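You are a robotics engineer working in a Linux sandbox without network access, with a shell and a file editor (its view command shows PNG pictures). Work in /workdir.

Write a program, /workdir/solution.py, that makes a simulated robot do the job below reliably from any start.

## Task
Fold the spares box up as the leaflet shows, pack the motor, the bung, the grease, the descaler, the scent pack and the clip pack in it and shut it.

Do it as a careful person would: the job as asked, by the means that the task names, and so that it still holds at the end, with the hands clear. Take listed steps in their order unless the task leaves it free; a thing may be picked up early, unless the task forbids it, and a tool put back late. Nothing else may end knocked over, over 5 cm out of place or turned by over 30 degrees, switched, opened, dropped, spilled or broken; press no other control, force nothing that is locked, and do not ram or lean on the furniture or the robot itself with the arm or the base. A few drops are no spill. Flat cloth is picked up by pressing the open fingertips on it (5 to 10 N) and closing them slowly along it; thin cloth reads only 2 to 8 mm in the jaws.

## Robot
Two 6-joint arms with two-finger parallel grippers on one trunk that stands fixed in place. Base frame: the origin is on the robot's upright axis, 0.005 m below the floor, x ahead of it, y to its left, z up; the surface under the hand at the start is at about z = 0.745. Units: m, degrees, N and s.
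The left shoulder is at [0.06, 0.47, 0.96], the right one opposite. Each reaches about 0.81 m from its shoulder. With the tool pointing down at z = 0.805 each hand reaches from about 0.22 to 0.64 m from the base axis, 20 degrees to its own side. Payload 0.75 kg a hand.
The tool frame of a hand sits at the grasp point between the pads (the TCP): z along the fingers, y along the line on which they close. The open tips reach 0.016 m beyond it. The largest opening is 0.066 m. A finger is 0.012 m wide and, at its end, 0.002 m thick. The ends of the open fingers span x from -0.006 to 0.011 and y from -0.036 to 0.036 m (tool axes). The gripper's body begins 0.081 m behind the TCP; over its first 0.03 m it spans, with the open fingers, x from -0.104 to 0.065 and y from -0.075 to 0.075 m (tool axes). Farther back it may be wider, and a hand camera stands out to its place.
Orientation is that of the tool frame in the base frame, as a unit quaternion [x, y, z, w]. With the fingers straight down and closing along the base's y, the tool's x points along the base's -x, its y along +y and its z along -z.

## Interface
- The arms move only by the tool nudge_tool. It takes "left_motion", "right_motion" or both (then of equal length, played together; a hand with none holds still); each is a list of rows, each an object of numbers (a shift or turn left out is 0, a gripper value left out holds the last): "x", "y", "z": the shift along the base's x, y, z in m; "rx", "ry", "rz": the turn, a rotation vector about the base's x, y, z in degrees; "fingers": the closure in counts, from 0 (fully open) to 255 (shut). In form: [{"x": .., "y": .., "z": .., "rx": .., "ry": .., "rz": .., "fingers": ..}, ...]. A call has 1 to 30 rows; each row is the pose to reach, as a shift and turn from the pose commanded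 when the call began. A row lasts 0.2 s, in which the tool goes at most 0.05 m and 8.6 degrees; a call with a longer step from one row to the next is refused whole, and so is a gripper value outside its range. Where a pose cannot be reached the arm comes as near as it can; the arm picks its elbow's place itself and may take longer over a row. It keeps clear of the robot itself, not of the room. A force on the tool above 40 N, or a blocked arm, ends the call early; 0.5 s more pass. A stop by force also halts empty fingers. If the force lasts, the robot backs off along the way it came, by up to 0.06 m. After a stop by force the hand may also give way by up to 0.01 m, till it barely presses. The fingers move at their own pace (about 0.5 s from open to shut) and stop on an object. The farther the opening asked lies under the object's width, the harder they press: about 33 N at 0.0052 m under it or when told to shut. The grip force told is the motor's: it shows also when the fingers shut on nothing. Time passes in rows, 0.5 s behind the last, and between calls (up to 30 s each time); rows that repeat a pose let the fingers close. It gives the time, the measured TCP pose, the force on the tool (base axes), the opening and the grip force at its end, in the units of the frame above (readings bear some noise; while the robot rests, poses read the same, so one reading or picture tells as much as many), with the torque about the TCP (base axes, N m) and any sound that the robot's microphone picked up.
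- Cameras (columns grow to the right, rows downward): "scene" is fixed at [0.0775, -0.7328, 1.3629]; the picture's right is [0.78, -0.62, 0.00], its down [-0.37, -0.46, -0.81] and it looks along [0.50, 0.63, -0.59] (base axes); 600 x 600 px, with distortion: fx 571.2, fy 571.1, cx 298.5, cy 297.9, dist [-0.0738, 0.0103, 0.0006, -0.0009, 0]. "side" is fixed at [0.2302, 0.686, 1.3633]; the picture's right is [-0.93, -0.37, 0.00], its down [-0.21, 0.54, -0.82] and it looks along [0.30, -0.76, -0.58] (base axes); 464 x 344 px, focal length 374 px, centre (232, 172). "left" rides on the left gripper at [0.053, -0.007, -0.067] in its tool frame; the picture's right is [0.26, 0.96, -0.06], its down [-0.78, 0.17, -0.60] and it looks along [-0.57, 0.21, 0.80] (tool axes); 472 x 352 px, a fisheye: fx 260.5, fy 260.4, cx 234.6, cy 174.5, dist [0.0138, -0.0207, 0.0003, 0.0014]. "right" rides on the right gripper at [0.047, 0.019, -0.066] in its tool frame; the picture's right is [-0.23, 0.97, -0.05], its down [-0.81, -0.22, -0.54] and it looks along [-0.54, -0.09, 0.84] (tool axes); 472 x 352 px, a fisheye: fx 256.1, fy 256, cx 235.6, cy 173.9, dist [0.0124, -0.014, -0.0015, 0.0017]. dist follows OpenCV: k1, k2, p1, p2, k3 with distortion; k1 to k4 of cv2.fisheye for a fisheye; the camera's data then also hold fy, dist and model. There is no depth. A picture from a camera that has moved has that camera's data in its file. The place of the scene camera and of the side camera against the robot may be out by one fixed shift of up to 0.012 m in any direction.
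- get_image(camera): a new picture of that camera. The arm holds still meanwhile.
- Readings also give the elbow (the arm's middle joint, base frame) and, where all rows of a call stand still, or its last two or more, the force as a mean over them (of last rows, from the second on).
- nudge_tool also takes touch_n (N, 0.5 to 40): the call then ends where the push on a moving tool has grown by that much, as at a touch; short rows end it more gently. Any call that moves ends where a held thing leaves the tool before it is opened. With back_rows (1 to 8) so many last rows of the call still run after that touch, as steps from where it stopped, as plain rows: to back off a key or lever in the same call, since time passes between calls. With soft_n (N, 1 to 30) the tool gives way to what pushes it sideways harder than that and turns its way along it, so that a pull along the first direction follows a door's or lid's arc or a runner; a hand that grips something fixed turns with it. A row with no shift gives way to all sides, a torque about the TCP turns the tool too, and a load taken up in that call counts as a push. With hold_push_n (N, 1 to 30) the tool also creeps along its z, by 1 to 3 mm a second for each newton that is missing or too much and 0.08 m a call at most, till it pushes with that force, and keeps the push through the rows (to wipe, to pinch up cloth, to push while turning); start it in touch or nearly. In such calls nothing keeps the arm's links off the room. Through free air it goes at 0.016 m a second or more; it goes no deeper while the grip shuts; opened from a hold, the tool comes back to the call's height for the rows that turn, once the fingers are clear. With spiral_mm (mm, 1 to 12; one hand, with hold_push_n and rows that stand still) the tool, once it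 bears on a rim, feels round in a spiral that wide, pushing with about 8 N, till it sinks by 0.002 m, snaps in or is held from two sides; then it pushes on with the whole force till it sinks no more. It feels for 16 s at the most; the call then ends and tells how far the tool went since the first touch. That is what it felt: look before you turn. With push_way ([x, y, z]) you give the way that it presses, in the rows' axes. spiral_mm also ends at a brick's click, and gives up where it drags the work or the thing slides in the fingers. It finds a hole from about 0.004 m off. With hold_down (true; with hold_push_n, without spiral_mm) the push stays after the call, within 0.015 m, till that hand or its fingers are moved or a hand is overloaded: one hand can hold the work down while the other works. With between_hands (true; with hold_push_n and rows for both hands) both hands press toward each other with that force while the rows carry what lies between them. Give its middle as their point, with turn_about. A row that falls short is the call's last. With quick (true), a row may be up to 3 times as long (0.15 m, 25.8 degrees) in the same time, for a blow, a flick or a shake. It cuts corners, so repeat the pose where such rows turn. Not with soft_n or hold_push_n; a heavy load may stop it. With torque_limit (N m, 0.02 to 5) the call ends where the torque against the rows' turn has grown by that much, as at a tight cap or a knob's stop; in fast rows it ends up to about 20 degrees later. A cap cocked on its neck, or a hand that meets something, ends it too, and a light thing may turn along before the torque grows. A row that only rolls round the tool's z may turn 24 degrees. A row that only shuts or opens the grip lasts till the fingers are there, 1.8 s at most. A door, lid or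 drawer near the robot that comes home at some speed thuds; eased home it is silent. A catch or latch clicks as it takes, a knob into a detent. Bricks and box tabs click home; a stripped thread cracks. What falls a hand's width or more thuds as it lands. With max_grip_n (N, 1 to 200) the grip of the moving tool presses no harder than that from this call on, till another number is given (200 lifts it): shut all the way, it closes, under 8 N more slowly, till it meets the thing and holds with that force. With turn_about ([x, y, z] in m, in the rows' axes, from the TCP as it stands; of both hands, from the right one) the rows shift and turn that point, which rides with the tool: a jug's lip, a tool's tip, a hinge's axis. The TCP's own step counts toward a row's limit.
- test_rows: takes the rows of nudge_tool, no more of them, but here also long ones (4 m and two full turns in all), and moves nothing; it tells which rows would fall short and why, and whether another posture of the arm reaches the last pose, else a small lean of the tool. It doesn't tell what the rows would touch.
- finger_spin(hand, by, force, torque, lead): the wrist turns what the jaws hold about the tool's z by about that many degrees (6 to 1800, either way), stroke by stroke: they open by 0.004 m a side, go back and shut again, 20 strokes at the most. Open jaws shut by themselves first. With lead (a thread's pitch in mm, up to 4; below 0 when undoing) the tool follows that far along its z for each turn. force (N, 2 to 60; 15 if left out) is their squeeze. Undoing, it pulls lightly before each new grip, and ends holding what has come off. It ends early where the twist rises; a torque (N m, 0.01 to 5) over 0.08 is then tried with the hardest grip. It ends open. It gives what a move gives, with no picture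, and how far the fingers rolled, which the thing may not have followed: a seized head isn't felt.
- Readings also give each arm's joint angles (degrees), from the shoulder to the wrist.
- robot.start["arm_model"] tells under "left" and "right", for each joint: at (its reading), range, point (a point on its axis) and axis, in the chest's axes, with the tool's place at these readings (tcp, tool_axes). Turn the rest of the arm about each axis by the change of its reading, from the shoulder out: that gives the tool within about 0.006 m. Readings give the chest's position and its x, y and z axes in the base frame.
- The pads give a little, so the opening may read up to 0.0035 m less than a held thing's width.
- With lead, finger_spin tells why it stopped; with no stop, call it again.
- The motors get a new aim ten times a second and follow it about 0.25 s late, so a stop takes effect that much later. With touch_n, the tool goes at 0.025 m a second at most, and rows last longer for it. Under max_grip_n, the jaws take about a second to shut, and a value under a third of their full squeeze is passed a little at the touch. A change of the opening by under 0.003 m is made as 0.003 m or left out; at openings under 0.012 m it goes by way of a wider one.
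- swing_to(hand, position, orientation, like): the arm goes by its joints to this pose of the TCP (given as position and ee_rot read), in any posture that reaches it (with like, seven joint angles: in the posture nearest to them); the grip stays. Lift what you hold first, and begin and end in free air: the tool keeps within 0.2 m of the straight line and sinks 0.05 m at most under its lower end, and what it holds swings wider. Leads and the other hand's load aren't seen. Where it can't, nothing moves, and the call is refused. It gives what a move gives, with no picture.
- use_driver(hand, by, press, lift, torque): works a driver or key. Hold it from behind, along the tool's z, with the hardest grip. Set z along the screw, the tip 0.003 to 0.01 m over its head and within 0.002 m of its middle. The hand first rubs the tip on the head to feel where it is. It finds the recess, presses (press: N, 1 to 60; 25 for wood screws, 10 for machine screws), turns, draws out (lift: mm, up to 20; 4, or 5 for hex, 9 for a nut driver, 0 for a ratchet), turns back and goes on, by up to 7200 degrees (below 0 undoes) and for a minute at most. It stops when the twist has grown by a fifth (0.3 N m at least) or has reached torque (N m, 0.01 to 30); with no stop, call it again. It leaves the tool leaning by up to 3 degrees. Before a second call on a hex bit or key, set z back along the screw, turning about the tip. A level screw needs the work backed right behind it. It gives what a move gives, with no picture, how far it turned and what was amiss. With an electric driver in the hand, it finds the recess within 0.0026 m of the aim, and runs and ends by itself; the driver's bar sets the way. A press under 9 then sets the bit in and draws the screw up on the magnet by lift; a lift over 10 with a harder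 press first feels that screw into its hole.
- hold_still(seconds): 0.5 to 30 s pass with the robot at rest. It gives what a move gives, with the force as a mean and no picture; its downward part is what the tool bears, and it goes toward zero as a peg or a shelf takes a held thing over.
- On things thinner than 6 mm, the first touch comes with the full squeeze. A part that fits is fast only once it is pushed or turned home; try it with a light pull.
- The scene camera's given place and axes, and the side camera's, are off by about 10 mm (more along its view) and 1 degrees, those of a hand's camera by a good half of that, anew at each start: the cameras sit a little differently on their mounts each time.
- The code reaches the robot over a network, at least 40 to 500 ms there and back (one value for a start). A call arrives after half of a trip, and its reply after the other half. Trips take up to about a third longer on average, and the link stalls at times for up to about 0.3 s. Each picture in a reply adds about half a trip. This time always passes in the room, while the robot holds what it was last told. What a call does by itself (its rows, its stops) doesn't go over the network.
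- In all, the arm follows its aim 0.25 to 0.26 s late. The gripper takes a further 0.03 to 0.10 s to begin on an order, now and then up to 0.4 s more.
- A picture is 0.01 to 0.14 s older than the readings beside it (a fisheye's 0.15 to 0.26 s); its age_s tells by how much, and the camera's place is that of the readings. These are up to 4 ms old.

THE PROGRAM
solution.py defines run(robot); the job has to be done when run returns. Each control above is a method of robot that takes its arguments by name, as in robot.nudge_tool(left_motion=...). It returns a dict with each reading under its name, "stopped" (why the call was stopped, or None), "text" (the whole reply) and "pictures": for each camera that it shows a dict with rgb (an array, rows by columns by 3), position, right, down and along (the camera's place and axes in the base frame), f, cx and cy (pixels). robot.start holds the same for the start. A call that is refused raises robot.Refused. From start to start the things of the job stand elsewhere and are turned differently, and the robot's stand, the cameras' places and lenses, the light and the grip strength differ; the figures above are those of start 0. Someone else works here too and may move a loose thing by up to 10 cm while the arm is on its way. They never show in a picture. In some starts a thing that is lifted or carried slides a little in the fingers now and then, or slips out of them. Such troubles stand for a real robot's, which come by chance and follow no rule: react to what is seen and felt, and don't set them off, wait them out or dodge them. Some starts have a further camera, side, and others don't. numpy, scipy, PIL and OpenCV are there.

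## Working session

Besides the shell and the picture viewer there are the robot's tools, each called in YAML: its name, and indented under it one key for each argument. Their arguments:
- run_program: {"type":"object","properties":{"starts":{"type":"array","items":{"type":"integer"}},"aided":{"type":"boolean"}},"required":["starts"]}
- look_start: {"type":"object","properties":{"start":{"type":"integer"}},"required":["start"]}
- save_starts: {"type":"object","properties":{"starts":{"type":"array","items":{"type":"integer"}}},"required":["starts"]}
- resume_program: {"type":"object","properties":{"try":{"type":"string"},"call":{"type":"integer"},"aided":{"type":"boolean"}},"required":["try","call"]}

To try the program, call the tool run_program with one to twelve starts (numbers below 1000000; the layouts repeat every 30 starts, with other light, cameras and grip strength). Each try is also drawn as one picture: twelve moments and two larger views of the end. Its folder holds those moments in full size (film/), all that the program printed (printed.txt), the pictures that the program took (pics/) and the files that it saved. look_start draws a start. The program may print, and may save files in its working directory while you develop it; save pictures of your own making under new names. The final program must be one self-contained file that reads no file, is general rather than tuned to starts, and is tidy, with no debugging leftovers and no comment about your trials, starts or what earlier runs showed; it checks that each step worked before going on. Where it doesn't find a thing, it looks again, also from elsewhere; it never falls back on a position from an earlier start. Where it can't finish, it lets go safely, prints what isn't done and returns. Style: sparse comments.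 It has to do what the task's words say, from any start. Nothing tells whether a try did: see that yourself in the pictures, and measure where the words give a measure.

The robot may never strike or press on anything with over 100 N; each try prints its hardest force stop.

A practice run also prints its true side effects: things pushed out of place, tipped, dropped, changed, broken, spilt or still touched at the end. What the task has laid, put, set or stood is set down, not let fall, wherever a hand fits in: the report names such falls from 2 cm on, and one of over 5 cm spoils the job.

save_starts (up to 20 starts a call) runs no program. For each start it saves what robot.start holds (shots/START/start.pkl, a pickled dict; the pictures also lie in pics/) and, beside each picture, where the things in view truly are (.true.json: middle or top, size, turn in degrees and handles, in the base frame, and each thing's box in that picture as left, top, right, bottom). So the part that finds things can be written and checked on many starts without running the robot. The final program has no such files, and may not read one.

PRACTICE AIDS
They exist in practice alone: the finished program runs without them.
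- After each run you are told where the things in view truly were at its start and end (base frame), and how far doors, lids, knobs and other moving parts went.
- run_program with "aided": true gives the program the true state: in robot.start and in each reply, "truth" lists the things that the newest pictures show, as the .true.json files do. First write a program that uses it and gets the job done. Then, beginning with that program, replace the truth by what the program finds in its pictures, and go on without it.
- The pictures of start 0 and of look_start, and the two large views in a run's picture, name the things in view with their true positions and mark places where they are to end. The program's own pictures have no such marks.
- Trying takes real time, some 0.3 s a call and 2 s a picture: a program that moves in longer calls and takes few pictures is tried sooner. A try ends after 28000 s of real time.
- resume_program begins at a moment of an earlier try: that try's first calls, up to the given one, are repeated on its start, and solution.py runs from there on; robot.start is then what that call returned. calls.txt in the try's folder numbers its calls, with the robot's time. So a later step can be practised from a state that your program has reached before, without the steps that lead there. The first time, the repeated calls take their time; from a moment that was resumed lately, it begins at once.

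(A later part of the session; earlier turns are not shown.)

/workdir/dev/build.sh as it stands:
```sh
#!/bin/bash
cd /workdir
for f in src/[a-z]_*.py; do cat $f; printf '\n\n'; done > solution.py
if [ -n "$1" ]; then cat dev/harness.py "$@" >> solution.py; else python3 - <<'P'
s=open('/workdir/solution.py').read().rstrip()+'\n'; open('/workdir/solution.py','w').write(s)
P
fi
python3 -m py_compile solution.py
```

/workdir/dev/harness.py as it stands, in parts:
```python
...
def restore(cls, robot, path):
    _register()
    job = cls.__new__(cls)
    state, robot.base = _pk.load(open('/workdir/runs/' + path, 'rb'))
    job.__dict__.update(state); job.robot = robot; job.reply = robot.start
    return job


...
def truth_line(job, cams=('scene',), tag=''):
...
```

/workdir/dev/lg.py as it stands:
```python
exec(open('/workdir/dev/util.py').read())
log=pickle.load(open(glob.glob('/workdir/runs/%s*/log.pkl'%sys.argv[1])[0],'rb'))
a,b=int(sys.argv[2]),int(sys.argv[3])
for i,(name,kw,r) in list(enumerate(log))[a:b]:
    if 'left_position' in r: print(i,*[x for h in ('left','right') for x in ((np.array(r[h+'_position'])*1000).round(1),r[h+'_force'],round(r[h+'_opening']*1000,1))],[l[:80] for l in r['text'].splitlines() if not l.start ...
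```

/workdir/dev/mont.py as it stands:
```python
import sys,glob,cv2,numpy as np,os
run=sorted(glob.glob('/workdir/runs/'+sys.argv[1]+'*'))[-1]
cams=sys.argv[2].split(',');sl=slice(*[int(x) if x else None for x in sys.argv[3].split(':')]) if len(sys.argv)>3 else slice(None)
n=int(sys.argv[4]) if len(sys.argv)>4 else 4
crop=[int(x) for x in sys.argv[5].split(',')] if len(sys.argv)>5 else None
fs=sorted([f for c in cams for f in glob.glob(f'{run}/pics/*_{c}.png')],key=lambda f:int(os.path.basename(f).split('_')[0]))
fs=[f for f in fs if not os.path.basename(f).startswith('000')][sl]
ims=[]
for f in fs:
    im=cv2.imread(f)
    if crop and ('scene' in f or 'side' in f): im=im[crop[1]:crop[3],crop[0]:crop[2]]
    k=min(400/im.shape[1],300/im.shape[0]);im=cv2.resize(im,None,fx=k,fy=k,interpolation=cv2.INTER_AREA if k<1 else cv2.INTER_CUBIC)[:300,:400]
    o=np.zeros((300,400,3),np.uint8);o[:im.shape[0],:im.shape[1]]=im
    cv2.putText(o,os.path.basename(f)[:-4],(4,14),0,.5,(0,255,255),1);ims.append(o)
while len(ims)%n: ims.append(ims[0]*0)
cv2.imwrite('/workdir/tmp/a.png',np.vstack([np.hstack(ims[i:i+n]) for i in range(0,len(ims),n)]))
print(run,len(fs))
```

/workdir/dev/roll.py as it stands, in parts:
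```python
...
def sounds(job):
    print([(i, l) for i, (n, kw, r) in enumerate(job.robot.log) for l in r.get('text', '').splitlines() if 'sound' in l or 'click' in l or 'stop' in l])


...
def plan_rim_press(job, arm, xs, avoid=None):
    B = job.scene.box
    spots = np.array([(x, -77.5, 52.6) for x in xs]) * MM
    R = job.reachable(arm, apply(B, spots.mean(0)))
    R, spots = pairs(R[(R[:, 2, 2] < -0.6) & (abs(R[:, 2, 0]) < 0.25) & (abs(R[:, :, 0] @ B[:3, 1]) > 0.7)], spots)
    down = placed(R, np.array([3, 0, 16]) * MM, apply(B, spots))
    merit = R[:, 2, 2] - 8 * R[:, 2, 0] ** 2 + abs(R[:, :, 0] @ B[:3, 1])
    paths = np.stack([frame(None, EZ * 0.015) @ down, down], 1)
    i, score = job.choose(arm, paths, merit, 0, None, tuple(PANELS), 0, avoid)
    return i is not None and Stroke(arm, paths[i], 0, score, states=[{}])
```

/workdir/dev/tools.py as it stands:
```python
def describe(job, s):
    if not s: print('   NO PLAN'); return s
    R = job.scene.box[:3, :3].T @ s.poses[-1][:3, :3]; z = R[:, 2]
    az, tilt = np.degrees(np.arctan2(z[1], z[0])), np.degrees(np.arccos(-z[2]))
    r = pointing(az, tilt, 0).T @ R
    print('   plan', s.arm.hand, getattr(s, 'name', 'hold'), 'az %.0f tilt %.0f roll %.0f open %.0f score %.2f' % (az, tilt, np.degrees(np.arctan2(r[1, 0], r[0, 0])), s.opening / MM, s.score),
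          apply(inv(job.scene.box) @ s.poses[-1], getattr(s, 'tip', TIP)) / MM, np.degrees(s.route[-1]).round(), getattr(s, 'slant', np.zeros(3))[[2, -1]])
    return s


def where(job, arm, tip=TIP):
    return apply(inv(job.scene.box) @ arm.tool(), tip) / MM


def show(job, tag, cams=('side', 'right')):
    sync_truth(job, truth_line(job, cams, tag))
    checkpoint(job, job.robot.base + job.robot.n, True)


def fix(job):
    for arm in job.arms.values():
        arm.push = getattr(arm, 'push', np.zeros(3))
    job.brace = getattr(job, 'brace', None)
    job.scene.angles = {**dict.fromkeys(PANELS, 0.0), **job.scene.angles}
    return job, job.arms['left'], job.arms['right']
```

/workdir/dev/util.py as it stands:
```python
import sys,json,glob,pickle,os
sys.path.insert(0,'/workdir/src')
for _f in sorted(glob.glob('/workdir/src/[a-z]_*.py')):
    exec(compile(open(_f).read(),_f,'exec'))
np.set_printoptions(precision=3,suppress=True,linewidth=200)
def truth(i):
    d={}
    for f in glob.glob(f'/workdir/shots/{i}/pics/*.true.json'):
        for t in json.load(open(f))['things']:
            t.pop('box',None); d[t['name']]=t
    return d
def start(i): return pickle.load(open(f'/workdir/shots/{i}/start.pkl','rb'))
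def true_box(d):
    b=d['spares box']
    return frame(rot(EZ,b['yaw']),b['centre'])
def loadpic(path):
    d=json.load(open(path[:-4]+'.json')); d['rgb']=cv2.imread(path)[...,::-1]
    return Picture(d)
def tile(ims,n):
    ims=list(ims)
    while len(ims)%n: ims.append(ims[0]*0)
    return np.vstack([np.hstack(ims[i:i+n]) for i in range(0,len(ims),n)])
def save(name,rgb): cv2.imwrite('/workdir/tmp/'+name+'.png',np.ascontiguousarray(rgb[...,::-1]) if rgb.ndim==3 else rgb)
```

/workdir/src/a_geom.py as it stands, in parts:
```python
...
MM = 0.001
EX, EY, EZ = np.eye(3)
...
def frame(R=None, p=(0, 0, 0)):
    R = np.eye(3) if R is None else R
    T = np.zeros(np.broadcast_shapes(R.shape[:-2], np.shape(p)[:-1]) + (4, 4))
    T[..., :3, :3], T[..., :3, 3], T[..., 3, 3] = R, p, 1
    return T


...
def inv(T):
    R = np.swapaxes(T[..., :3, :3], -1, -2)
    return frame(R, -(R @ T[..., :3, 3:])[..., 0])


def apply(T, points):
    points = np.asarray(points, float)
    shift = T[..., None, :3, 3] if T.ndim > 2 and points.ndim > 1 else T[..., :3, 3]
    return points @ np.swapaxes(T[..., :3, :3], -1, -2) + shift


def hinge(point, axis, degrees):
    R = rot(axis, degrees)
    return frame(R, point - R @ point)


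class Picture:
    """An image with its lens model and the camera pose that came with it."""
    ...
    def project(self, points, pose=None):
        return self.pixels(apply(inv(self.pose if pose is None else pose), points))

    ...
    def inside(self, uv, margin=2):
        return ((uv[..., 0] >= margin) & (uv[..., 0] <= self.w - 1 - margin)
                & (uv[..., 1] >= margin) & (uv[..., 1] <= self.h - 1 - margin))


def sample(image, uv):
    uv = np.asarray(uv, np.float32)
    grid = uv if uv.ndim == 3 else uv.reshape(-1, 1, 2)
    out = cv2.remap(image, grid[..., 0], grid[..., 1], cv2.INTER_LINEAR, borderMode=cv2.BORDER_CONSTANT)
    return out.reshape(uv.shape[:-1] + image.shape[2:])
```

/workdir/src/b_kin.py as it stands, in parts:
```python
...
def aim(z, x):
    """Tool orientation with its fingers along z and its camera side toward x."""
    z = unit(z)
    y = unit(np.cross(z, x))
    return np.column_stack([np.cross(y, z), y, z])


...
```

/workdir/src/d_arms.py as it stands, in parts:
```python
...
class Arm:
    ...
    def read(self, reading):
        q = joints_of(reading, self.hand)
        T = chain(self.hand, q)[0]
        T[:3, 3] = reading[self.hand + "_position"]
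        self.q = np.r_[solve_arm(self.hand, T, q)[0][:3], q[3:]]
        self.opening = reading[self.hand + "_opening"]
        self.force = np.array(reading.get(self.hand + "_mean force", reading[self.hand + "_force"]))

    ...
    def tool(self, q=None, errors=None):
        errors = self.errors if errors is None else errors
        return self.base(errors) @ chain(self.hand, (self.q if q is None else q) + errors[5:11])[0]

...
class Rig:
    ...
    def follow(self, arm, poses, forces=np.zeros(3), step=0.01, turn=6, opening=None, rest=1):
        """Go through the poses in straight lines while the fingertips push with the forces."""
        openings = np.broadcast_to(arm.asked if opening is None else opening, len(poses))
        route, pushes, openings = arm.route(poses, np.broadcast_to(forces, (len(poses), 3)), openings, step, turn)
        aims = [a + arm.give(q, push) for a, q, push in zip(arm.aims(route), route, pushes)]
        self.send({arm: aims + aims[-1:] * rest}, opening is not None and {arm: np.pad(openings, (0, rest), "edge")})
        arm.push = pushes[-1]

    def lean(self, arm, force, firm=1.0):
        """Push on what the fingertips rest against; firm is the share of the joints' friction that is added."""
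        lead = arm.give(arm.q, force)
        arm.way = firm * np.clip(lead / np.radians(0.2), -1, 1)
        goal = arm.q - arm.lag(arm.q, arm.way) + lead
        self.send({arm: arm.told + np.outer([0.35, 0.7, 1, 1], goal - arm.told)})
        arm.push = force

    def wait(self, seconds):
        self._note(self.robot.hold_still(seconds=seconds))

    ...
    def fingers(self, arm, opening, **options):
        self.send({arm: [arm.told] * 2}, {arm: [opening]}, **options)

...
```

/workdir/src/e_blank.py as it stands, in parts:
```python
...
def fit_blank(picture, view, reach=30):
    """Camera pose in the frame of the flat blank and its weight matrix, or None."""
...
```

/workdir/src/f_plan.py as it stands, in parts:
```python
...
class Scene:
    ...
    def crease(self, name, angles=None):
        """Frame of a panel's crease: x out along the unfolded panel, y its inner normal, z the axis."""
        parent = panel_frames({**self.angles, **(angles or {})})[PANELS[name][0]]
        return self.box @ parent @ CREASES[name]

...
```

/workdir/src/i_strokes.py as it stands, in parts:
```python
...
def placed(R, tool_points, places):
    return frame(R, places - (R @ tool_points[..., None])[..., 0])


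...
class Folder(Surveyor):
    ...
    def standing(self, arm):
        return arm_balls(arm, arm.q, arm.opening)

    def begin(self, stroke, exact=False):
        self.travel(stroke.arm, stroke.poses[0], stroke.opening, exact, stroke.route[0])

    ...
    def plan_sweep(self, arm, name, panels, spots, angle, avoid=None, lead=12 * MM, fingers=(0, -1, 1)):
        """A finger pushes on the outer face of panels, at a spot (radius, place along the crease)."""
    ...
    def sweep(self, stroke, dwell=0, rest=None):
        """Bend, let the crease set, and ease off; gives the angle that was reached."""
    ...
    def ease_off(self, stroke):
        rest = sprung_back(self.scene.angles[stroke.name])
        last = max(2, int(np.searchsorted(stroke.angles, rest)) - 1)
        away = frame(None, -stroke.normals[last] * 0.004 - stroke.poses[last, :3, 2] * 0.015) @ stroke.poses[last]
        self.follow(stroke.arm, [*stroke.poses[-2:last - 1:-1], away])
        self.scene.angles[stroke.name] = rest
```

```bash
cd /workdir && cat > dev/an13.py <<'E'
exec(open('/workdir/dev/util.py').read())
B=true_box(truth(21)); res=[]
for f in sorted(glob.glob('runs/007_start21/pics/0[0-6]*_[lr]*.png')):
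    p=loadpic(f); fit=fit_blank(p,inv(B)@p.pose,45)
    if not fit: continue
    v=fit[0]
    for sx in (-1,1):
        c=np.array([sx*50,-76,1.6])*MM
        if p.inside(p.project(c,v),20): res.append((np.linalg.norm(v[:3,3]-c)**2/v[2,3],sx,p,v,f))
res.sort(key=lambda r:r[0]); ims=[]
for d,sx,p,v,f in res[:6]:
    s=8
    X,Y=np.meshgrid(np.arange(20*s,95*s)/s*sx,np.arange(-90*s,-62*s)/s)
    im=sample(p.rgb,p.project(np.stack([X,Y,X*0+1.6],-1)*MM,v)).copy()
    for y in (-85,-80,-75,-70,-65):
        cv2.line(im,(0,(y+90)*s),(40,(y+90)*s),(0,0,255),1); cv2.putText(im,str(y),(42,(y+90)*s+4),0,.4,(0,0,255))
    cv2.putText(im,str((v[:3,3]/MM).round()),(300,14),0,.45,(0,0,255))
    ims.append(im)
save('a',tile(ims,2))
E
python3 dev/an13.py
```

```text
(no output)
```

View /workdir/tmp/a.png

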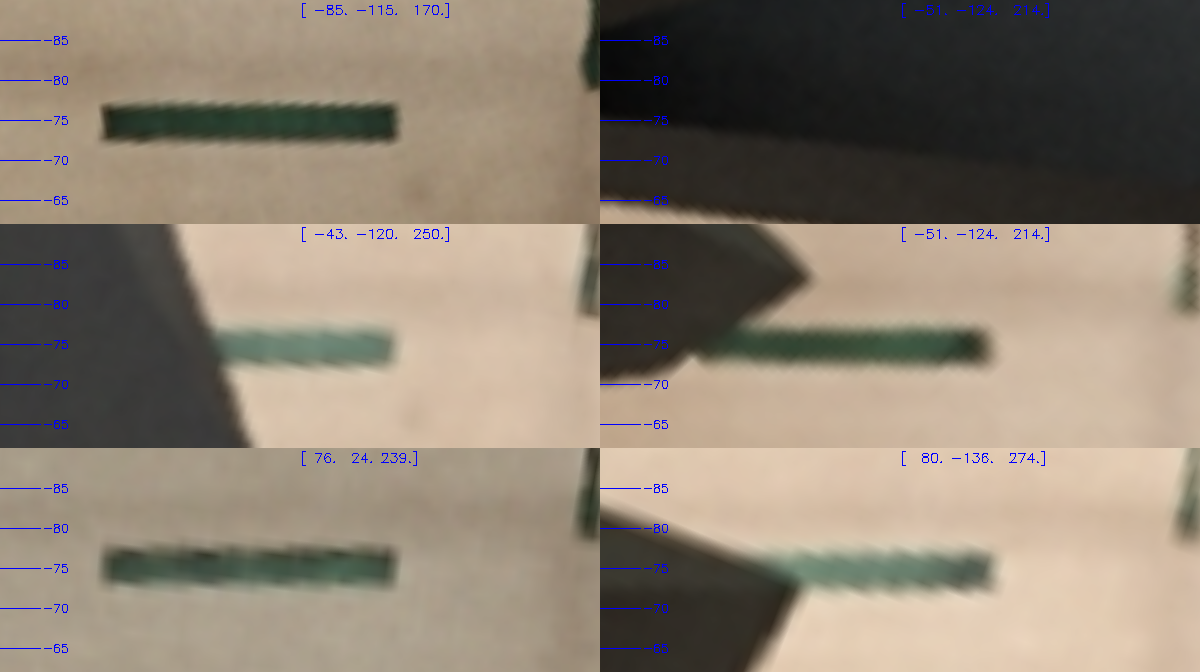

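```bash
cd /workdir && python3 dev/lg.py 033 17 19 | cut -c1-600; python3 - <<'E'
import pickle
l=pickle.load(open('/workdir/runs/033_start21/log.pkl','rb')); print(l[-1][2]['text'])
E
cat > dev/e16.py <<'E'
def experiment(robot):
    job, L, R = fix(restore(Folder, robot, '033_start21/ck_225.pkl'))
    tell = lambda t: show(job, t + str(where(job, L)) + str(where(job, R)) + ' %.1f %.0fN' % (R.opening / MM, job.reply.get('right_gripper_force', 0)) + str(L.force), ('left',))
    T = R.tool()
    job.follow(R, [T], opening=0, rest=6)
    tell('shut')
    job.follow(R, [T], opening=0.013, rest=4)
    tell('loose')
    out = -job.scene.box[:3, 1]
    for f in (5, 8, 11):
        job.follow(R, [frame(None, out * 0.008) @ T], out * f - 3 * EZ, opening=0.025, rest=3, step=0.002)
        tell('push %d' % f)
    job.follow(R, [T], opening=0.03, rest=3)
    tell('open')
    job.follow(L, [L.tool(), frame(None, EZ * 0.02) @ L.tool()])
    job.follow(R, [frame(None, EZ * 0.06) @ R.tool()])
    show(job, 'free')
    sounds(job)
E
dev/build.sh dev/tools.py dev/roll.py dev/e16.py
```

```text
18 [316.6 -77.5 817.1] [-0.9, -2.8, 23.6] 0.0 [413.5 -64.7 779.8] [-3.8, -3.9, 3.9] 12.2 
time_s: 628.7
left_position: [0.3166, -0.0775, 0.8171]
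left_ee_rot: [0.721, 0.522, 0.287, 0.354]
left_force: [-0.9, -2.8, 23.6]
left_wrist_torque: [0.28, -0.23, 0.26]
left_opening: 0.0
left_gripper_force: 19.9
left_joint angles: [78.8, 50.4, 0.0, 74.5, -69.4, 51.0, 15.8]
left_elbow: [0.112, 0.206, 1.1048]
left hand out of reach, approached as far as the arm can: row 3 (row 3: the arm would meet the robot's body; short by 0.005 m and 0.0 degrees)
right_position: [0.4135, -0.0647, 0.7798]
right_ee_rot: [0.009, 1.0, 0.018, -0.007]
right_force: [-3.8, -3.9, 3.9]
right_wrist_torque: [0.16, 0.0, 0.04]
right_opening: 0.0122
right_gripper_force: 7.2
right_joint angles: [48.2, 49.0, 0.0, 67.3, 2.2, 62.8, 48.1]
right_elbow: [0.237, -0.272, 1.1121]
left joints allow a turn about the tool's z of: [0.0, -160.0]
chest position: [-0.0, 0.0002, 0.9602]
chest axes: [[1.0, 0.0, 0.0004], [0.0, 1.0, -0.0002], [-0.0004, 0.0002, 1.0]]
```

resume_program:
  try: "033_start21"
  call: 225
  aided: true

```text
start 21: the program ran to its end; ended at 656 s after 16 calls; force stops 0; side effects: spares roll is still touched; picture: runs/034_start21/film.png
truly, at the start (base frame, m): spares box middle [0.398, 0.012, 0.747], turned -2.0 degrees; motor middle [0.555, 0.48, 0.76], turned 17.0 degrees; spares box inside top [0.398, 0.013, 0.748], turned -2.0 degrees; bung middle [0.4, 0.423, 0.756], turned 64.0 degrees; grease middle [0.532, -0.232, 0.756], turned 166.0 degrees; descaler middle [0.581, 0.314, 0.757], turned 69.0 degrees; scent pack middle [0.711, -0.208, 0.758], turned 161.0 degrees; clip pack middle [0.424, -0.312, 0.754], turned -153.0 degrees; spares box wall top middle [0.392, -0.124, 0.747], turned to -0.0 degrees (shut 90.0, open 0.0); spares box front wall middle [0.393, -0.096, 0.747], turned to -0.0 degrees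 (shut 90.0, open 0.0); spares box left front ear middle [0.277, -0.091, 0.747], turned to -0.0 degrees (shut 90.0, open 0.0); spares box inner wall middle [0.391, -0.153, 0.747], turned to -0.0 degrees (shut 90.0, open 0.0); spares box left side middle [0.28, 0.016, 0.747], turned to -0.0 degrees (shut 90.0, open 0.0); spares box left back ear middle [0.285, 0.123, 0.747], turned to 0.0 degrees (shut 90.0, open 0.0); spares box left lid wing middle [0.299, 0.228, 0.747], turned to 0.0 degrees (shut 90.0, open 0.0); spares box right front ear middle [0.51, -0.1, 0.747], turned to -0.0 degrees (shut 90.0, open 0.0)
truly, at the end (base frame, m): spares box middle [0.413, -0.002, 0.758], turned -11.0 degrees; motor middle [0.555, 0.48, 0.76], turned 17.0 degrees; spares box inside top [0.414, -0.001, 0.76], turned -11.0 degrees; bung middle [0.4, 0.423, 0.756], turned 64.0 degrees; grease middle [0.542, -0.232, 0.756], turned 173.0 degrees; descaler middle [0.6, 0.314, 0.757], turned 93.0 degrees; scent pack middle [0.711, -0.208, 0.758], turned 161.0 degrees; clip pack middle [0.424, -0.312, 0.754], turned -153.0 degrees; spares box wall top middle [0.404, -0.081, 0.809], turned to 82.1 degrees (shut 90.0, open 0.0); spares box inner wall middle [0.402, -0.077, 0.784], turned to 97.0 degrees (shut 90.0, open 0.0); spares box front wall middle [0.401, -0.083, 0.783], turned to 89.5 degrees (shut 90.0, open 0.0); spares box left side middle [0.326, 0.014, 0.794], turned to 88.9 degrees (shut 90.0, open 0.0); spares box right side middle [0.506, -0.02, 0.774], turned to 88.9 degrees (shut 90.0, open 0.0); spares box right back ear middle [0.495, 0.069, 0.779], turned to 75.9 degrees (shut 90.0, open 0.0); spares box left back ear middle [0.369, 0.092, 0.792], turned to 77.1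 degrees (shut 90.0, open 0.0); spares box back wall middle [0.433, 0.103, 0.76], turned to -0.2 degrees (shut 90.0, open 0.0)
truly, parts that move: spares box wall top turns from 90 (shut) to 0 (open) degrees: -0 at the start, -0 to 82.1 on the way, 82.1 at the end; spares box front wall turns from 90 (shut) to 0 (open) degrees: -0 at the start, -0 to 90.3 on the way, 89.5 at the end; spares box left front ear turns from 90 (shut) to 0 (open) degrees: -0 at the start, -0 to 89.6 on the way, 89.6 at the end; spares box inner wall turns from 90 (shut) to 0 (open) degrees: -0 at the start, -0 to 110.2 on the way, 97 at the end; spares box left side turns from 90 (shut) to 0 (open) degrees: -0 at the start, -0 to 91.7 on the way, 88.9 at the end; spares box left back ear turns from 90 (shut) to 0 (open) degrees: 0 at the start, 0 to 77.3 on the way, 77.1 at the end; spares box left lid wing turns from 90 (shut) to 0 (open) degrees: 0 at the start, 0 to 0 on the way, 0 at the end; spares box right front ear turns from 90 (shut) to 0 (open) degrees: -0 at the start, -0 to 90.3 on the way, 89.6 at the end
shut[-80.1 -83.2  54.5][  6.7 -79.9  14.5] 8.6 24N[-1.4  1.5 21.3] #227 box (([-0.4,5.6,1.4]),1,1) Fwall=90 Iwall=108 LBear=77 Lside=89 RBear=76 RFear=90 Rside=88 Wtop=72
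loose[-80.2 -83.7  53.5][  7.1 -80.8  13.8] 13.7 0N[-0.1  0.4 20.3] #229 box (([-0.4,4.6,0.4]),1,0) Fwall=90 Iwall=100 LBear=77 Lside=89 RBear=76 RFear=90 Rside=89 Wtop=79
push 5[-79.9 -83.9  54.7][  7.7 -94.9  13.4] 25.9 2N[ 1.5 -0.6 18.8] #231 box (([5.6,-2.4,1.4]),-4,0) Fwall=90 Iwall=100 LBear=77 Lside=89 RBear=76 RFear=90 Rside=89 Wtop=80
push 8[-79.2 -84.4  54.5][ 19.4 -96.9  16.9] 25.6 2N[ 1.9 -1.1 17.9] #233 box (([5.6,-4.4,1.4]),-4,0) Fwall=90 Iwall=100 LBear=77 Lside=89 RBear=76 RFear=90 Rside=89 Wtop=81
push 11[-80.3 -83.3  54.5][  32.3 -102.6   13.8] 25.2 0N[ 1.1 -0.5 17.5] #235 box (([6.6,-9.4,1.4]),-8,0) Fwall=90 Iwall=99 LBear=77 Lside=89 RBear=76 RFear=90 Rside=89 Wtop=82
open[-78.3 -81.6  54.5][ 20.3 -58.   14.6] 29.5 2N[-0.2  0.4 19.2] #237 box (([-5.4,17.6,1.4]),7,0) Fwall=90 Iwall=97 LBear=77 Lside=89 RBear=76 RFear=90 Rside=89 Wtop=82
free #241 box (([-8.4,16.6,12.4]),4,6) Fwall=90 Iwall=97 LBear=77 Lside=89 RBear=76 RFear=90 Rside=89 Wtop=82
[(5, 'heard: click, click')]
real time 38
```

```bash
cd /workdir && sed -i 's/(x, -77.5, 52.6)/(x, -75, 53.6)/' dev/roll.py && cat > dev/e17.py <<'E'
LID = ['back', 'lid', 'flap', ('wing', 1), ('wing', -1)]
def experiment(robot):
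    job, L, R = fix(restore(Folder, robot, '033_start21/ck_212.pkl'))
    tell = lambda t: show(job, t + str(where(job, L)) + ' %.1f %.0fN' % (R.opening / MM, job.reply.get('right_gripper_force', 0)) + str(L.force), ('left',))
    st = describe(job, plan_rim_press(job, L, (-50, -65), job.standing(R)))
    job.begin(st, exact=True)
    job.follow(L, st.poses[1:], step=0.005)
    job.lean(L, -16 * EZ, 0.3)
    tell('push')
    job.fingers(R, 0.014); job.wait(0.5)
    tell('loose')
    job.fingers(R, 0)
    job.follow(L, [L.tool(), st.poses[0]])
    tell('free')
    sounds(job)
    T, H, B = R.tool(), job.scene.crease('front'), job.scene.box
    job.scene.angles['back'] = 7
    st = describe(job, job.plan_sweep(L, 'back', LID, [(235, 0)], 97, job.standing(R)))
    job.follow(R, [hinge(H[:3, 3], H[:3, 2], -7) @ T], turn=2)
    job.begin(st); truth_line(job, ('side',), 'lifted'); job.follow(L, st.poses[1:3])
    job.follow(R, [T], -4 * EZ, turn=2)
    job.follow(L, st.poses[3:], st.normals[3:] * 0.6, step=0.015)
    show(job, 'up', ('side', 'left'))
    for t in (0, 1, 2, 4):
        if t:
            job.follow(L, st.poses[4:], st.normals[4:] * 0.6, step=0.02)
            for _ in range(t): job.wait(30)
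        job.follow(L, st.poses[-2:2:-1], step=0.02)
        show(job, 'rest %d' % t, ('side',))
E
dev/build.sh dev/tools.py dev/roll.py dev/e17.py; python3 dev/dry.py 033_start21 212 | tail -20
```

```text
   plan left hold az -11 tilt 50 roll 90 open 0 score -0.17 [-65.8 -74.9  54.2] [-77.  51.  73.  67.  53. -12.] [0. 0.]
push[-65.8 -74.6  54. ] 8.3 0N[ 4.9 -5.9 -3.9] #213 box None 
loose[-65.8 -74.6  54. ] 14.0 0N[ 4.9 -5.9 -3.9] #214 box None 
free[-65.8 -74.7  69.2] 0.0 0N[ 4.9 -5.9 -3.9] #215 box None 
[]
   plan left back az -111 tilt 60 roll -105 open 66 score -0.29 [ -0.   56.2 233.6] [-32.  31.  73. -59.  77.  -4.] [0.4 0. ]
lifted #216 box None 
up #218 box None 
rest 0 #219 box None 
rest 1 #220 box None 
rest 2 #221 box None 
rest 4 #222 box None 
real time 1
```

resume_program:
  try: "033_start21"
  call: 212
  aided: true

```text
start 21: the program ran to its end; ended at 912 s after 41 calls; force stops 0; side effects: spares front is still touched; spares inner is still touched; picture: runs/035_start21/film.png
truly, at the start (base frame, m): spares box middle [0.398, 0.012, 0.747], turned -2.0 degrees; motor middle [0.555, 0.48, 0.76], turned 17.0 degrees; spares box inside top [0.398, 0.013, 0.748], turned -2.0 degrees; bung middle [0.4, 0.423, 0.756], turned 64.0 degrees; grease middle [0.532, -0.232, 0.756], turned 166.0 degrees; descaler middle [0.581, 0.314, 0.757], turned 69.0 degrees; scent pack middle [0.711, -0.208, 0.758], turned 161.0 degrees; clip pack middle [0.424, -0.312, 0.754], turned -153.0 degrees; spares box wall top middle [0.392, -0.124, 0.747], turned to -0.0 degrees (shut 90.0, open 0.0); spares box front wall middle [0.393, -0.096, 0.747], turned to -0.0 degrees (shut 90.0, open 0.0); spares box left front ear middle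 [0.277, -0.091, 0.747], turned to -0.0 degrees (shut 90.0, open 0.0); spares box inner wall middle [0.391, -0.153, 0.747], turned to -0.0 degrees (shut 90.0, open 0.0); spares box left side middle [0.28, 0.016, 0.747], turned to -0.0 degrees (shut 90.0, open 0.0); spares box left back ear middle [0.285, 0.123, 0.747], turned to 0.0 degrees (shut 90.0, open 0.0); spares box left lid wing middle [0.299, 0.228, 0.747], turned to 0.0 degrees (shut 90.0, open 0.0); spares box right front ear middle [0.51, -0.1, 0.747], turned to -0.0 degrees (shut 90.0, open 0.0)
truly, at the end (base frame, m): spares box middle [0.411, 0.009, 0.747], turned -2.0 degrees; motor middle [0.555, 0.48, 0.76], turned 17.0 degrees; spares box inside top [0.411, 0.011, 0.748], turned -2.0 degrees; bung middle [0.4, 0.423, 0.756], turned 64.0 degrees; grease middle [0.542, -0.232, 0.756], turned 173.0 degrees; descaler middle [0.581, 0.314, 0.757], turned 69.0 degrees; scent pack middle [0.711, -0.208, 0.758], turned 161.0 degrees; clip pack middle [0.424, -0.312, 0.754], turned -153.0 degrees; spares box inner wall middle [0.408, -0.066, 0.775], turned to 110.1 degrees (shut 90.0, open 0.0); spares box front wall middle [0.407, -0.072, 0.772], turned to 90.0 degrees (shut 90.0, open 0.0); spares box wall top middle [0.408, -0.069, 0.799], turned to 69.9 degrees (shut 90.0, open 0.0); spares box left front ear middle [0.345, -0.066, 0.773], turned to 89.6 degrees (shut 90.0, open 0.0); spares box lid flap middle [0.422, 0.31, 0.792], turned to 1.0 degrees (shut 90.0, open 0.0); spares box right side middle [0.503, 0.006, 0.772], turned to 88.3 degrees (shut 90.0, open 0.0); spares box left side middle [0.318, 0.013, 0.772], turned to 88.3 degrees (shut 90.0, open 0.0); spares box lid middle [0.419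, 0.216, 0.767], turned to 15.0 degrees (shut 90.0, open 0.0)
truly, parts that move: spares box wall top turns from 90 (shut) to 0 (open) degrees: -0 at the start, -0 to 72 on the way, 69.9 at the end; spares box front wall turns from 90 (shut) to 0 (open) degrees: -0 at the start, -0 to 90.3 on the way, 90 at the end; spares box left front ear turns from 90 (shut) to 0 (open) degrees: -0 at the start, -0 to 89.8 on the way, 89.6 at the end; spares box inner wall turns from 90 (shut) to 0 (open) degrees: -0 at the start, -0 to 110.2 on the way, 110.1 at the end; spares box left side turns from 90 (shut) to 0 (open) degrees: -0 at the start, -0 to 91.7 on the way, 88.3 at the end; spares box left back ear turns from 90 (shut) to 0 (open) degrees: 0 at the start, 0 to 77.3 on the way, 77.2 at the end; spares box left lid wing turns from 90 (shut) to 0 (open) degrees: 0 at the start, 0 to 0 on the way, 0 at the end; spares box right front ear turns from 90 (shut) to 0 (open) degrees: -0 at the start, -0 to 89.9 on the way, 89.6 at the end
   plan left hold az -11 tilt 50 roll 90 open 0 score -0.17 [-65.8 -74.9  54.2] [-77.  51.  73.  67.  53. -12.] [0. 0.]
push[-65.7 -78.8  55.4] 8.3 21N[ 1.1 -5.8 14.5] #220 box (([-0.4,5.6,1.4]),1,0) Fwall=90 Iwall=110 LBear=77 Lside=91 RBear=76 RFear=90 Rside=88 Wtop=70
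loose[-65.7 -79.   55.4] 14.8 1N[ 0.8 -4.6 14.7] #223 box (([-0.4,5.6,1.4]),1,0) Fwall=90 Iwall=109 LBear=77 Lside=89 RBear=76 RFear=90 Rside=88 Wtop=70
free[-68.7 -73.8  57.5] 8.3 25N[  1.7  -4.  -10.5] #226 box (([-0.4,8.6,2.4]),-1,1) Fwall=90 Iwall=109 LBear=77 LFear=90 Lside=88 RFear=90 Rside=88 Wtop=71
[]
   plan left back az -109 tilt 60 roll -105 open 66 score -0.29 [ -0.   56.  233.6] [-31.  31.  73. -58.  78.  -4.] [0.4 0. ]
lifted #230 box (([4.6,4.6,23.4]),1,11) Fwall=90 Iwall=110 LFear=90 lid=-1 RFear=90 Rside=88 Wtop=71
up #235 box (([4.6,0.6,0.4]),1,0) Fwall=90 Iwall=110 LFear=90 Lside=88 RBear=76 RFear=90 Rside=88 Wtop=70
rest 0 #237 box (([-0.4,5.6,1.4]),1,0) Fwall=90 Iwall=110 LFear=90 Lside=88 Lflap=1 RFear=90 Rside=88 Wtop=70
rest 1 #241 box (([-0.4,5.6,1.4]),2,0) Fwall=90 Iwall=110 LFear=90 Lside=88 Lflap=1 RFear=90 Rside=88 Wtop=70
rest 2 #246 box (([-0.4,5.6,1.4]),1,0) Fwall=90 Iwall=110 LFear=90 Lside=88 Lflap=1 RFear=90 Rside=88 Wtop=70
rest 4 #253 box (([-0.4,5.6,1.4]),1,0) Fwall=90 Iwall=110 LFear=90 Lside=88 Lflap=1 RFear=90 Rside=88 Wtop=70
real time 352
```

```bash
cd /workdir && python3 dev/mont.py 035 left,side 0:8 4
```

```text
/workdir/runs/035_start21 8
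```

View /workdir/tmp/a.png

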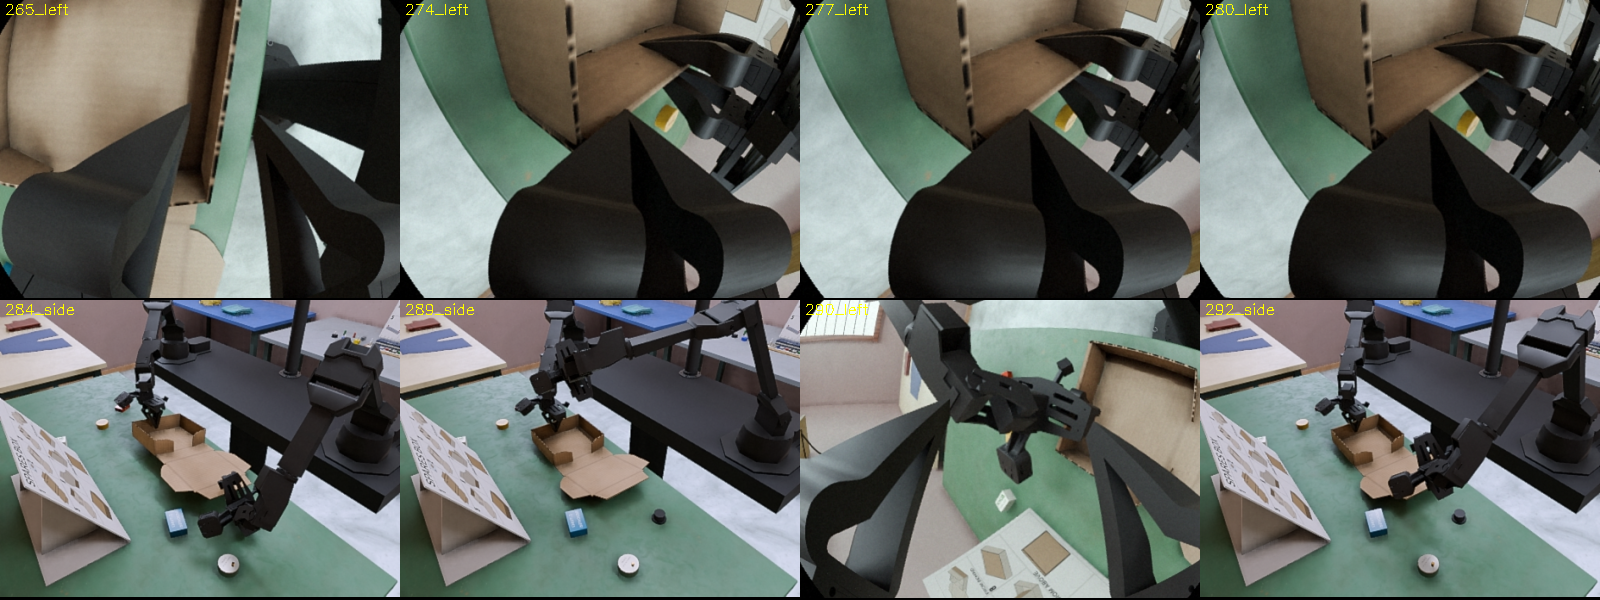

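```bash
cd /workdir && cat > dev/an14.py <<'E'
exec(open('/workdir/dev/util.py').read())
l=pickle.load(open('/workdir/runs/035_start21/log.pkl','rb'))
for i,(n,kw,r) in enumerate(l):
    t={t['name'][11:]:t.get('now') for t in r.get('truth') or [] if 'now' in t and ('back' in t['name'] or 'lid' in t['name'])}
    if n=='get_image': print(i,t)
ims=[]
for i in range(30):
    for c in ('scene','side'):
        d=start(i)['pictures'].get(c)
        if not d: continue
        p=Picture(d)
        if p.inside(p.project(np.array([0.06,0,0.85])),40) and len(ims)<6:
            im=cv2.resize(p.rgb,None,fx=2,fy=2); im=(255*(im/255.)**.5).astype(np.uint8)
            for z in (0.85,1.0):
                for P in [(0.06+0.03*np.cos(a),0.03*np.sin(a),z) for a in np.arange(0,6.3,.4)]+[(0.18,y,0.85) for y in np.arange(-.5,.5,.02)]:
                    cv2.circle(im,tuple((2*p.project(np.array(P))).astype(int).tolist()),2,(255,0,0),-1)
            u=(2*p.project(np.array([0.06,0,0.88]))).astype(int)
            im=np.pad(im,((200,200),(200,200),(0,0)))[u[1]+50:u[1]+350,u[0]:u[0]+400]; ims.append(im)
save('a',tile(ims,3))
E
python3 dev/an14.py
```

```text
8 {'left back ear': 77.3, 'right back ear': 76.0}
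11 {'left back ear': 77.3, 'right back ear': 76.0}
14 {'left back ear': 77.2}
18 {'lid flap': 0.0, 'lid': -1.0}
22 {'right back ear': 76.3}
23 {'right back ear': 76.3}
25 {'lid flap': 1.1}
29 {'lid flap': 1.1}
34 {'lid flap': 1.1}
41 {'lid flap': 1.0}
```

View /workdir/tmp/a.png

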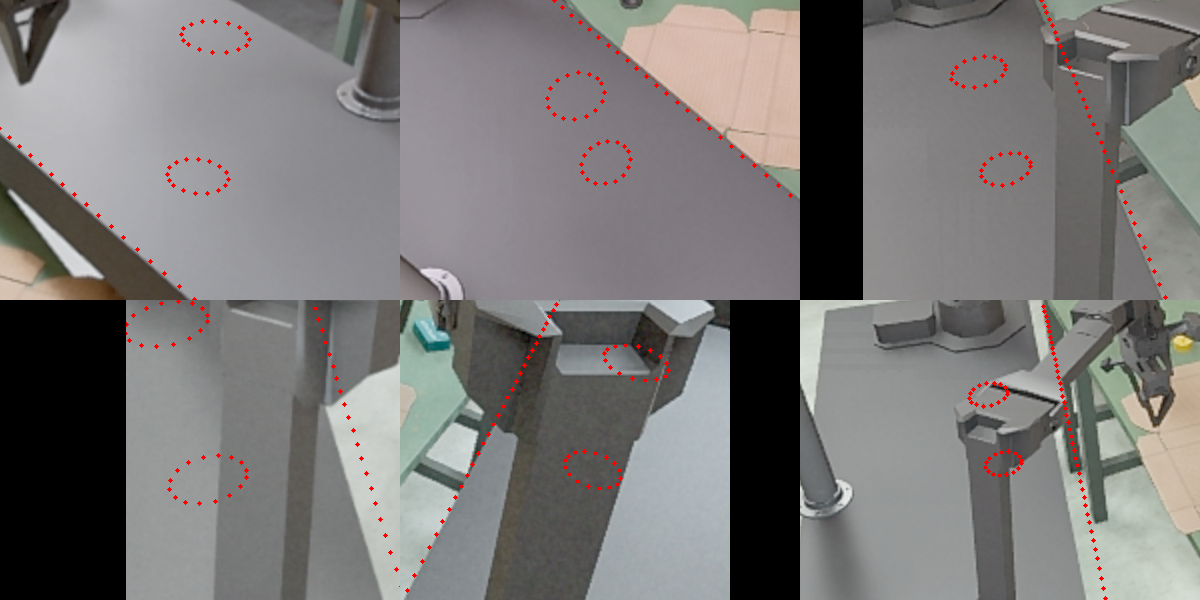

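```bash
cd /workdir && cat > dev/e17.py <<'E'
LID = ['back', 'lid', 'flap', ('wing', 1), ('wing', -1)]
def experiment(robot):
    job, L, R = fix(restore(Folder, robot, '035_start21/ck_223.pkl'))
    tell = lambda t: show(job, t + str(where(job, L)) + ' %.1f %.0fN' % (R.opening / MM, job.reply.get('right_gripper_force', 0)) + str(L.force), ('left',))
    for f in (21, 26, 30):
        try:
            job.lean(L, -f * EZ, 0.3)
            F = L.force
            job.lean(L, -15 * EZ, 0.3)
        except Trouble as e:
            print(e); break
        tell('push %d %s' % (f, F))
    job.follow(L, [L.tool(), frame(None, EZ * 0.02) @ L.tool()])
    job.fingers(R, 0)
    tell('free')
    sounds(job)
    for s, a in ((1, 155), (-1, 168)):
        n = ('back ear', s)
        st = describe(job, job.plan_sweep(L, n, [n], [(48, s * 108), (48, s * 118)], a, job.standing(R)))
        job.sweep(st); show(job, 'bent', ('left',)); job.ease_off(st)
        show(job, 'ear', ('left',))
    T, H, B = R.tool(), job.scene.crease('front'), job.scene.box
    job.scene.angles['back'] = 7
    st = describe(job, job.plan_sweep(L, 'back', LID, [(225, 0)], 100, job.standing(R)))
    job.follow(R, [hinge(H[:3, 3], H[:3, 2], -6) @ T], turn=2)
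    job.begin(st); job.follow(L, st.poses[1:3])
    job.follow(R, [T], -4 * EZ, turn=2)
    show(job, 'under', ('left',))
    for k in range(3, len(st.poses)):
        job.follow(L, st.poses[k:k + 1], st.normals[k] * 0.6, step=0.015)
        show(job, 'up %.0f' % st.angles[k], ('side', 'left'))
    job.follow(L, st.poses[-2:2:-1], step=0.02)
    show(job, 'rest', ('side', 'left'))
E
dev/build.sh dev/tools.py dev/roll.py dev/e17.py; python3 dev/dry.py 035_start21 223 | tail -20
```

```text
push 30 [ 0.8 -4.6 14.7][-65.8 -78.2  54.7] 14.8 0N[ 0.8 -4.6 14.7] #226 box None 
free[-65.8 -78.1  74.7] 0.0 0N[ 0.8 -4.6 14.7] #227 box None 
[]
   plan left ('back ear', 1) az -74 tilt 30 roll 30 open 0 score -0.05 [67.6 36.6 27.1] [-41.  46.  77. -26.  37.  90.] [0.  0.1]
sweep ('back ear', 1) 155 [ 0.6 -0.3 -0. ]
bent #228 box None 
ear #229 box None 
   plan left ('back ear', -1) az -112 tilt 30 roll -105 open 0 score -0.09 [-73.4  32.9  26.8] [-46.  39.  92. -38.  46.  -6.] [0.1 0.2]
sweep ('back ear', -1) 168 [-0.7 -0.1 -0. ]
bent #230 box None 
ear #231 box None 
   plan left back az -122 tilt 60 roll -105 open 66 score -0.28 [  0.   46.6 222.3] [-32.  40.  60. -57.  88.  -3.] [0.4 0. ]
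under #232 box None 
up 26 #234 box None 
up 44 #236 box None 
up 63 #238 box None 
up 81 #240 box None 
up 100 #242 box None 
rest #244 box None 
real time 1
```

resume_program:
  try: "035_start21"
  call: 223
  aided: true

```text
start 21: the program ran to its end; ended at 650 s after 13 calls; force stops 1, the hardest at 40 N; side effects: spares is still touched; spares front is still touched; spares roll is still touched; spares inner is still touched; picture: runs/036_start21/film.png
truly, at the start (base frame, m): spares box middle [0.398, 0.012, 0.747], turned -2.0 degrees; motor middle [0.555, 0.48, 0.76], turned 17.0 degrees; spares box inside top [0.398, 0.013, 0.748], turned -2.0 degrees; bung middle [0.4, 0.423, 0.756], turned 64.0 degrees; grease middle [0.532, -0.232, 0.756], turned 166.0 degrees; descaler middle [0.581, 0.314, 0.757], turned 69.0 degrees; scent pack middle [0.711, -0.208, 0.758], turned 161.0 degrees; clip pack middle [0.424, -0.312, 0.754], turned -153.0 degrees; spares box wall top middle [0.392, -0.124, 0.747], turned to -0.0 degrees (shut 90.0, open 0.0); spares box front wall middle [0.393, -0.096, 0.747], turned to -0.0 degrees (shut 90.0, open 0.0); spares box left front ear middle [0.277, -0.091, 0.747], turned to -0.0 degrees (shut 90.0, open 0.0); spares box inner wall middle [0.391, -0.153, 0.747], turned to -0.0 degrees (shut 90.0, open 0.0); spares box left side middle [0.28, 0.016, 0.747], turned to -0.0 degrees (shut 90.0, open 0.0); spares box left back ear middle [0.285, 0.123, 0.747], turned to 0.0 degrees (shut 90.0, open 0.0); spares box left lid wing middle [0.299, 0.228, 0.747], turned to 0.0 degrees (shut 90.0, open 0.0); spares box right front ear middle [0.51, -0.1, 0.747], turned to -0.0 degrees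 (shut 90.0, open 0.0)
truly, at the end (base frame, m): spares box middle [0.387, 0.026, 0.76], turned -2.0 degrees; motor middle [0.555, 0.48, 0.76], turned 17.0 degrees; spares box inside top [0.388, 0.027, 0.761], turned -2.0 degrees; bung middle [0.4, 0.423, 0.756], turned 64.0 degrees; grease middle [0.542, -0.232, 0.756], turned 173.0 degrees; descaler middle [0.581, 0.314, 0.757], turned 69.0 degrees; scent pack middle [0.711, -0.208, 0.758], turned 161.0 degrees; clip pack middle [0.424, -0.312, 0.754], turned -153.0 degrees; spares box front wall middle [0.388, -0.056, 0.786], turned to 89.7 degrees (shut 90.0, open 0.0); spares box inner wall middle [0.388, -0.049, 0.787], turned to 98.9 degrees (shut 90.0, open 0.0); spares box wall top middle [0.391, -0.052, 0.812], turned to 81.6 degrees (shut 90.0, open 0.0); spares box right front ear middle [0.45, -0.054, 0.779], turned to 89.6 degrees (shut 90.0, open 0.0); spares box left side middle [0.299, 0.029, 0.796], turned to 88.8 degrees (shut 90.0, open 0.0); spares box right side middle [0.482, 0.023, 0.775], turned to 88.8 degrees (shut 90.0, open 0.0); spares box left back ear middle [0.329, 0.113, 0.792], turned to 77.1 degrees (shut 90.0, open 0.0); spares box right back ear middle [0.457, 0.109, 0.777], turned to 75.9 degrees (shut 90.0, open 0.0)
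truly, parts that move: spares box wall top turns from 90 (shut) to 0 (open) degrees: -0 at the start, -0 to 82.5 on the way, 81.6 at the end; spares box front wall turns from 90 (shut) to 0 (open) degrees: -0 at the start, -0 to 90 on the way, 89.7 at the end; spares box left front ear turns from 90 (shut) to 0 (open) degrees: -0 at the start, -0 to 89.6 on the way, 89.6 at the end; spares box inner wall turns from 90 (shut) to 0 (open) degrees: -0 at the start, -0 to 110.2 on the way, 98.9 at the end; spares box left side turns from 90 (shut) to 0 (open) degrees: -0 at the start, -0 to 91.6 on the way, 88.8 at the end; spares box left back ear turns from 90 (shut) to 0 (open) degrees: 0 at the start, 0 to 77.3 on the way, 77.1 at the end; spares box left lid wing turns from 90 (shut) to 0 (open) degrees: 0 at the start, 0 to 0 on the way, 0 at the end; spares box right front ear turns from 90 (shut) to 0 (open) degrees: -0 at the start, -0 to 89.6 on the way, 89.6 at the end
push 21 [ 1.1 -4.1 21.3][-65.7 -83.6  55.7] 14.4 0N[-0.9 -1.4 14.3] #226 box (([-0.4,5.6,7.4]),1,4) Fwall=90 Iwall=109 LBear=77 Lside=89 RBear=76 RFear=90 Rside=88 Wtop=70
push 26 [ 0.8 -4.4 22.5][-65.4 -87.5  49.5] 13.7 0N[-0.8  1.5 16.5] #229 box (([0.6,1.6,-4.6]),2,0) Fwall=90 Iwall=101 LBear=77 Lside=89 RBear=76 RFear=90 Rside=89 Wtop=78
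push 30 [ 1.7 -5.5 28.6][-68.2 -86.7  54.8] 13.7 0N[ 0.9 -3.9 15.8] #232 box (([-0.4,4.6,7.4]),1,4) Fwall=89 Iwall=97 LBear=77 Lside=89 RBear=76 RFear=90 Rside=89 Wtop=82
free[-67.3 -82.7  64.1] 8.6 25N[ 2.4 -9.2 -6.7] #235 box (([-5.4,6.6,5.4]),1,6) Fwall=90 Iwall=98 LBear=77 Lside=89 RBear=76 RFear=90 Rside=89 Wtop=82
[(7, 'heard: click, click')]
   plan left ('back ear', 1) az -75 tilt 30 roll 30 open 0 score -0.05 [67.2 36.7 26.9] [-41.  45.  78. -26.  37.  88.] [0.  0.1]
Traceback (most recent call last):
  File "solution.py", line 1209, in run
    experiment(r)
    ~~~~~~~~~~^^^
  File "solution.py", line 1361, in experiment
    job.sweep(st); show(job, 'bent', ('left',)); job.ease_off(st)
    ~~~~~~~~~^^^^
  File "solution.py", line 1152, in sweep
    self.begin(stroke)
    ~~~~~~~~~~^^^^^^^^
  File "solution.py", line 974, in begin
    self.travel(stroke.arm, stroke.poses[0], stroke.opening, exact, stroke.route[0])
    ~~~~~~~~~~~^^^^^^^^^^^^^^^^^^^^^^^^^^^^^^^^^^^^^^^^^^^^^^^^^^^^^^^^^^^^^^^^^^^^^
  File "solution.py", line 840, in travel
    self.send({arm: arm.aims(route[1:] + route[-1:] * 2)}, None if opening == arm.asked else {arm: [opening]})
    ~~~~~~~~~^^^^^^^^^^^^^^^^^^^^^^^^^^^^^^^^^^^^^^^^^^^^^^^^^^^^^^^^^^^^^^^^^^^^^^^^^^^^^^^^^^^^^^^^^^^^^^^^^
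  File "solution.py", line 473, in send
    raise Trouble(why)
devstate.Trouble: stopped in row 5 (left hand): the force on the tool passed its limit at 40 N (the readings are from after the stop); the commanded pose is now the measured one

real time 29
```

```bash
cd /workdir && cat > dev/e16.py <<'E'
def experiment(robot):
    job, L, R = fix(restore(Folder, robot, '028_start21/ck_201.pkl'))
    tell = lambda t: show(job, t + str(where(job, R)) + ' %.1f %.0fN' % (R.opening / MM, job.reply.get('right_gripper_force', 0)) + str(R.force), ('right',))
    B = job.scene.box
    T = B @ placed(aim(-EZ, -EX), np.array([0, 0, 0.016]), np.array([10, -78.3, 37]) * MM)
    job.follow(R, [frame(None, B[:3, 1] * 0.005) @ T], opening=0.021, step=0.004)
    tell('raised')
    job.follow(R, [T], opening=0, step=0.002, rest=4)
    tell('shut')
    H = job.scene.crease(('side', -1))
    job.follow(L, [hinge(H[:3, 3], H[:3, 2], -4.5) @ L.tool()], -4 * EZ, step=0.003)
    tell('upright')
    for a in (7, 14, 21, 28):
        job.follow(R, [hinge(apply(B, np.array([0, -83.2, 51]) * MM), -B[:3, 0], a) @ T], -6 * EZ, turn=2, rest=2)
        tell('lean %d' % a)
    job.follow(R, [T], opening=0.03, rest=3)
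    job.follow(R, [frame(None, EZ * 0.06) @ T])
    show(job, 'free')
    sounds(job)
E
dev/build.sh dev/tools.py dev/roll.py dev/e16.py;  python3 dev/dry.py 028_start21 201 | tail -20
```

```text
raised[  7.  -73.3  38.1] 21.0 0N[-5.4 -3.5  5. ] #202 box None 
shut[  7.  -78.3  38.1] 0.0 0N[-5.4 -3.5  5. ] #203 box None 
upright[  7.  -78.3  38.1] 0.0 0N[-5.4 -3.5  5. ] #204 box None 
lean 7[  6.9 -80.   37.4] 0.0 0N[-5.4 -3.5  5. ] #205 box None 
lean 14[  7.  -81.6  37.2] 0.0 0N[-5.4 -3.5  5. ] #206 box None 
lean 21[  7.  -83.3  37.1] 0.0 0N[-5.4 -3.5  5. ] #207 box None 
  !! posture right -1.18 [ 54.5  76.4  10.5 -15.3 112.2  50.2]
lean 28[  5.4 -87.3  37.2] 0.0 0N[-5.4 -3.5  5. ] #208 box None 
free #210 box None 
[]
real time 0
```

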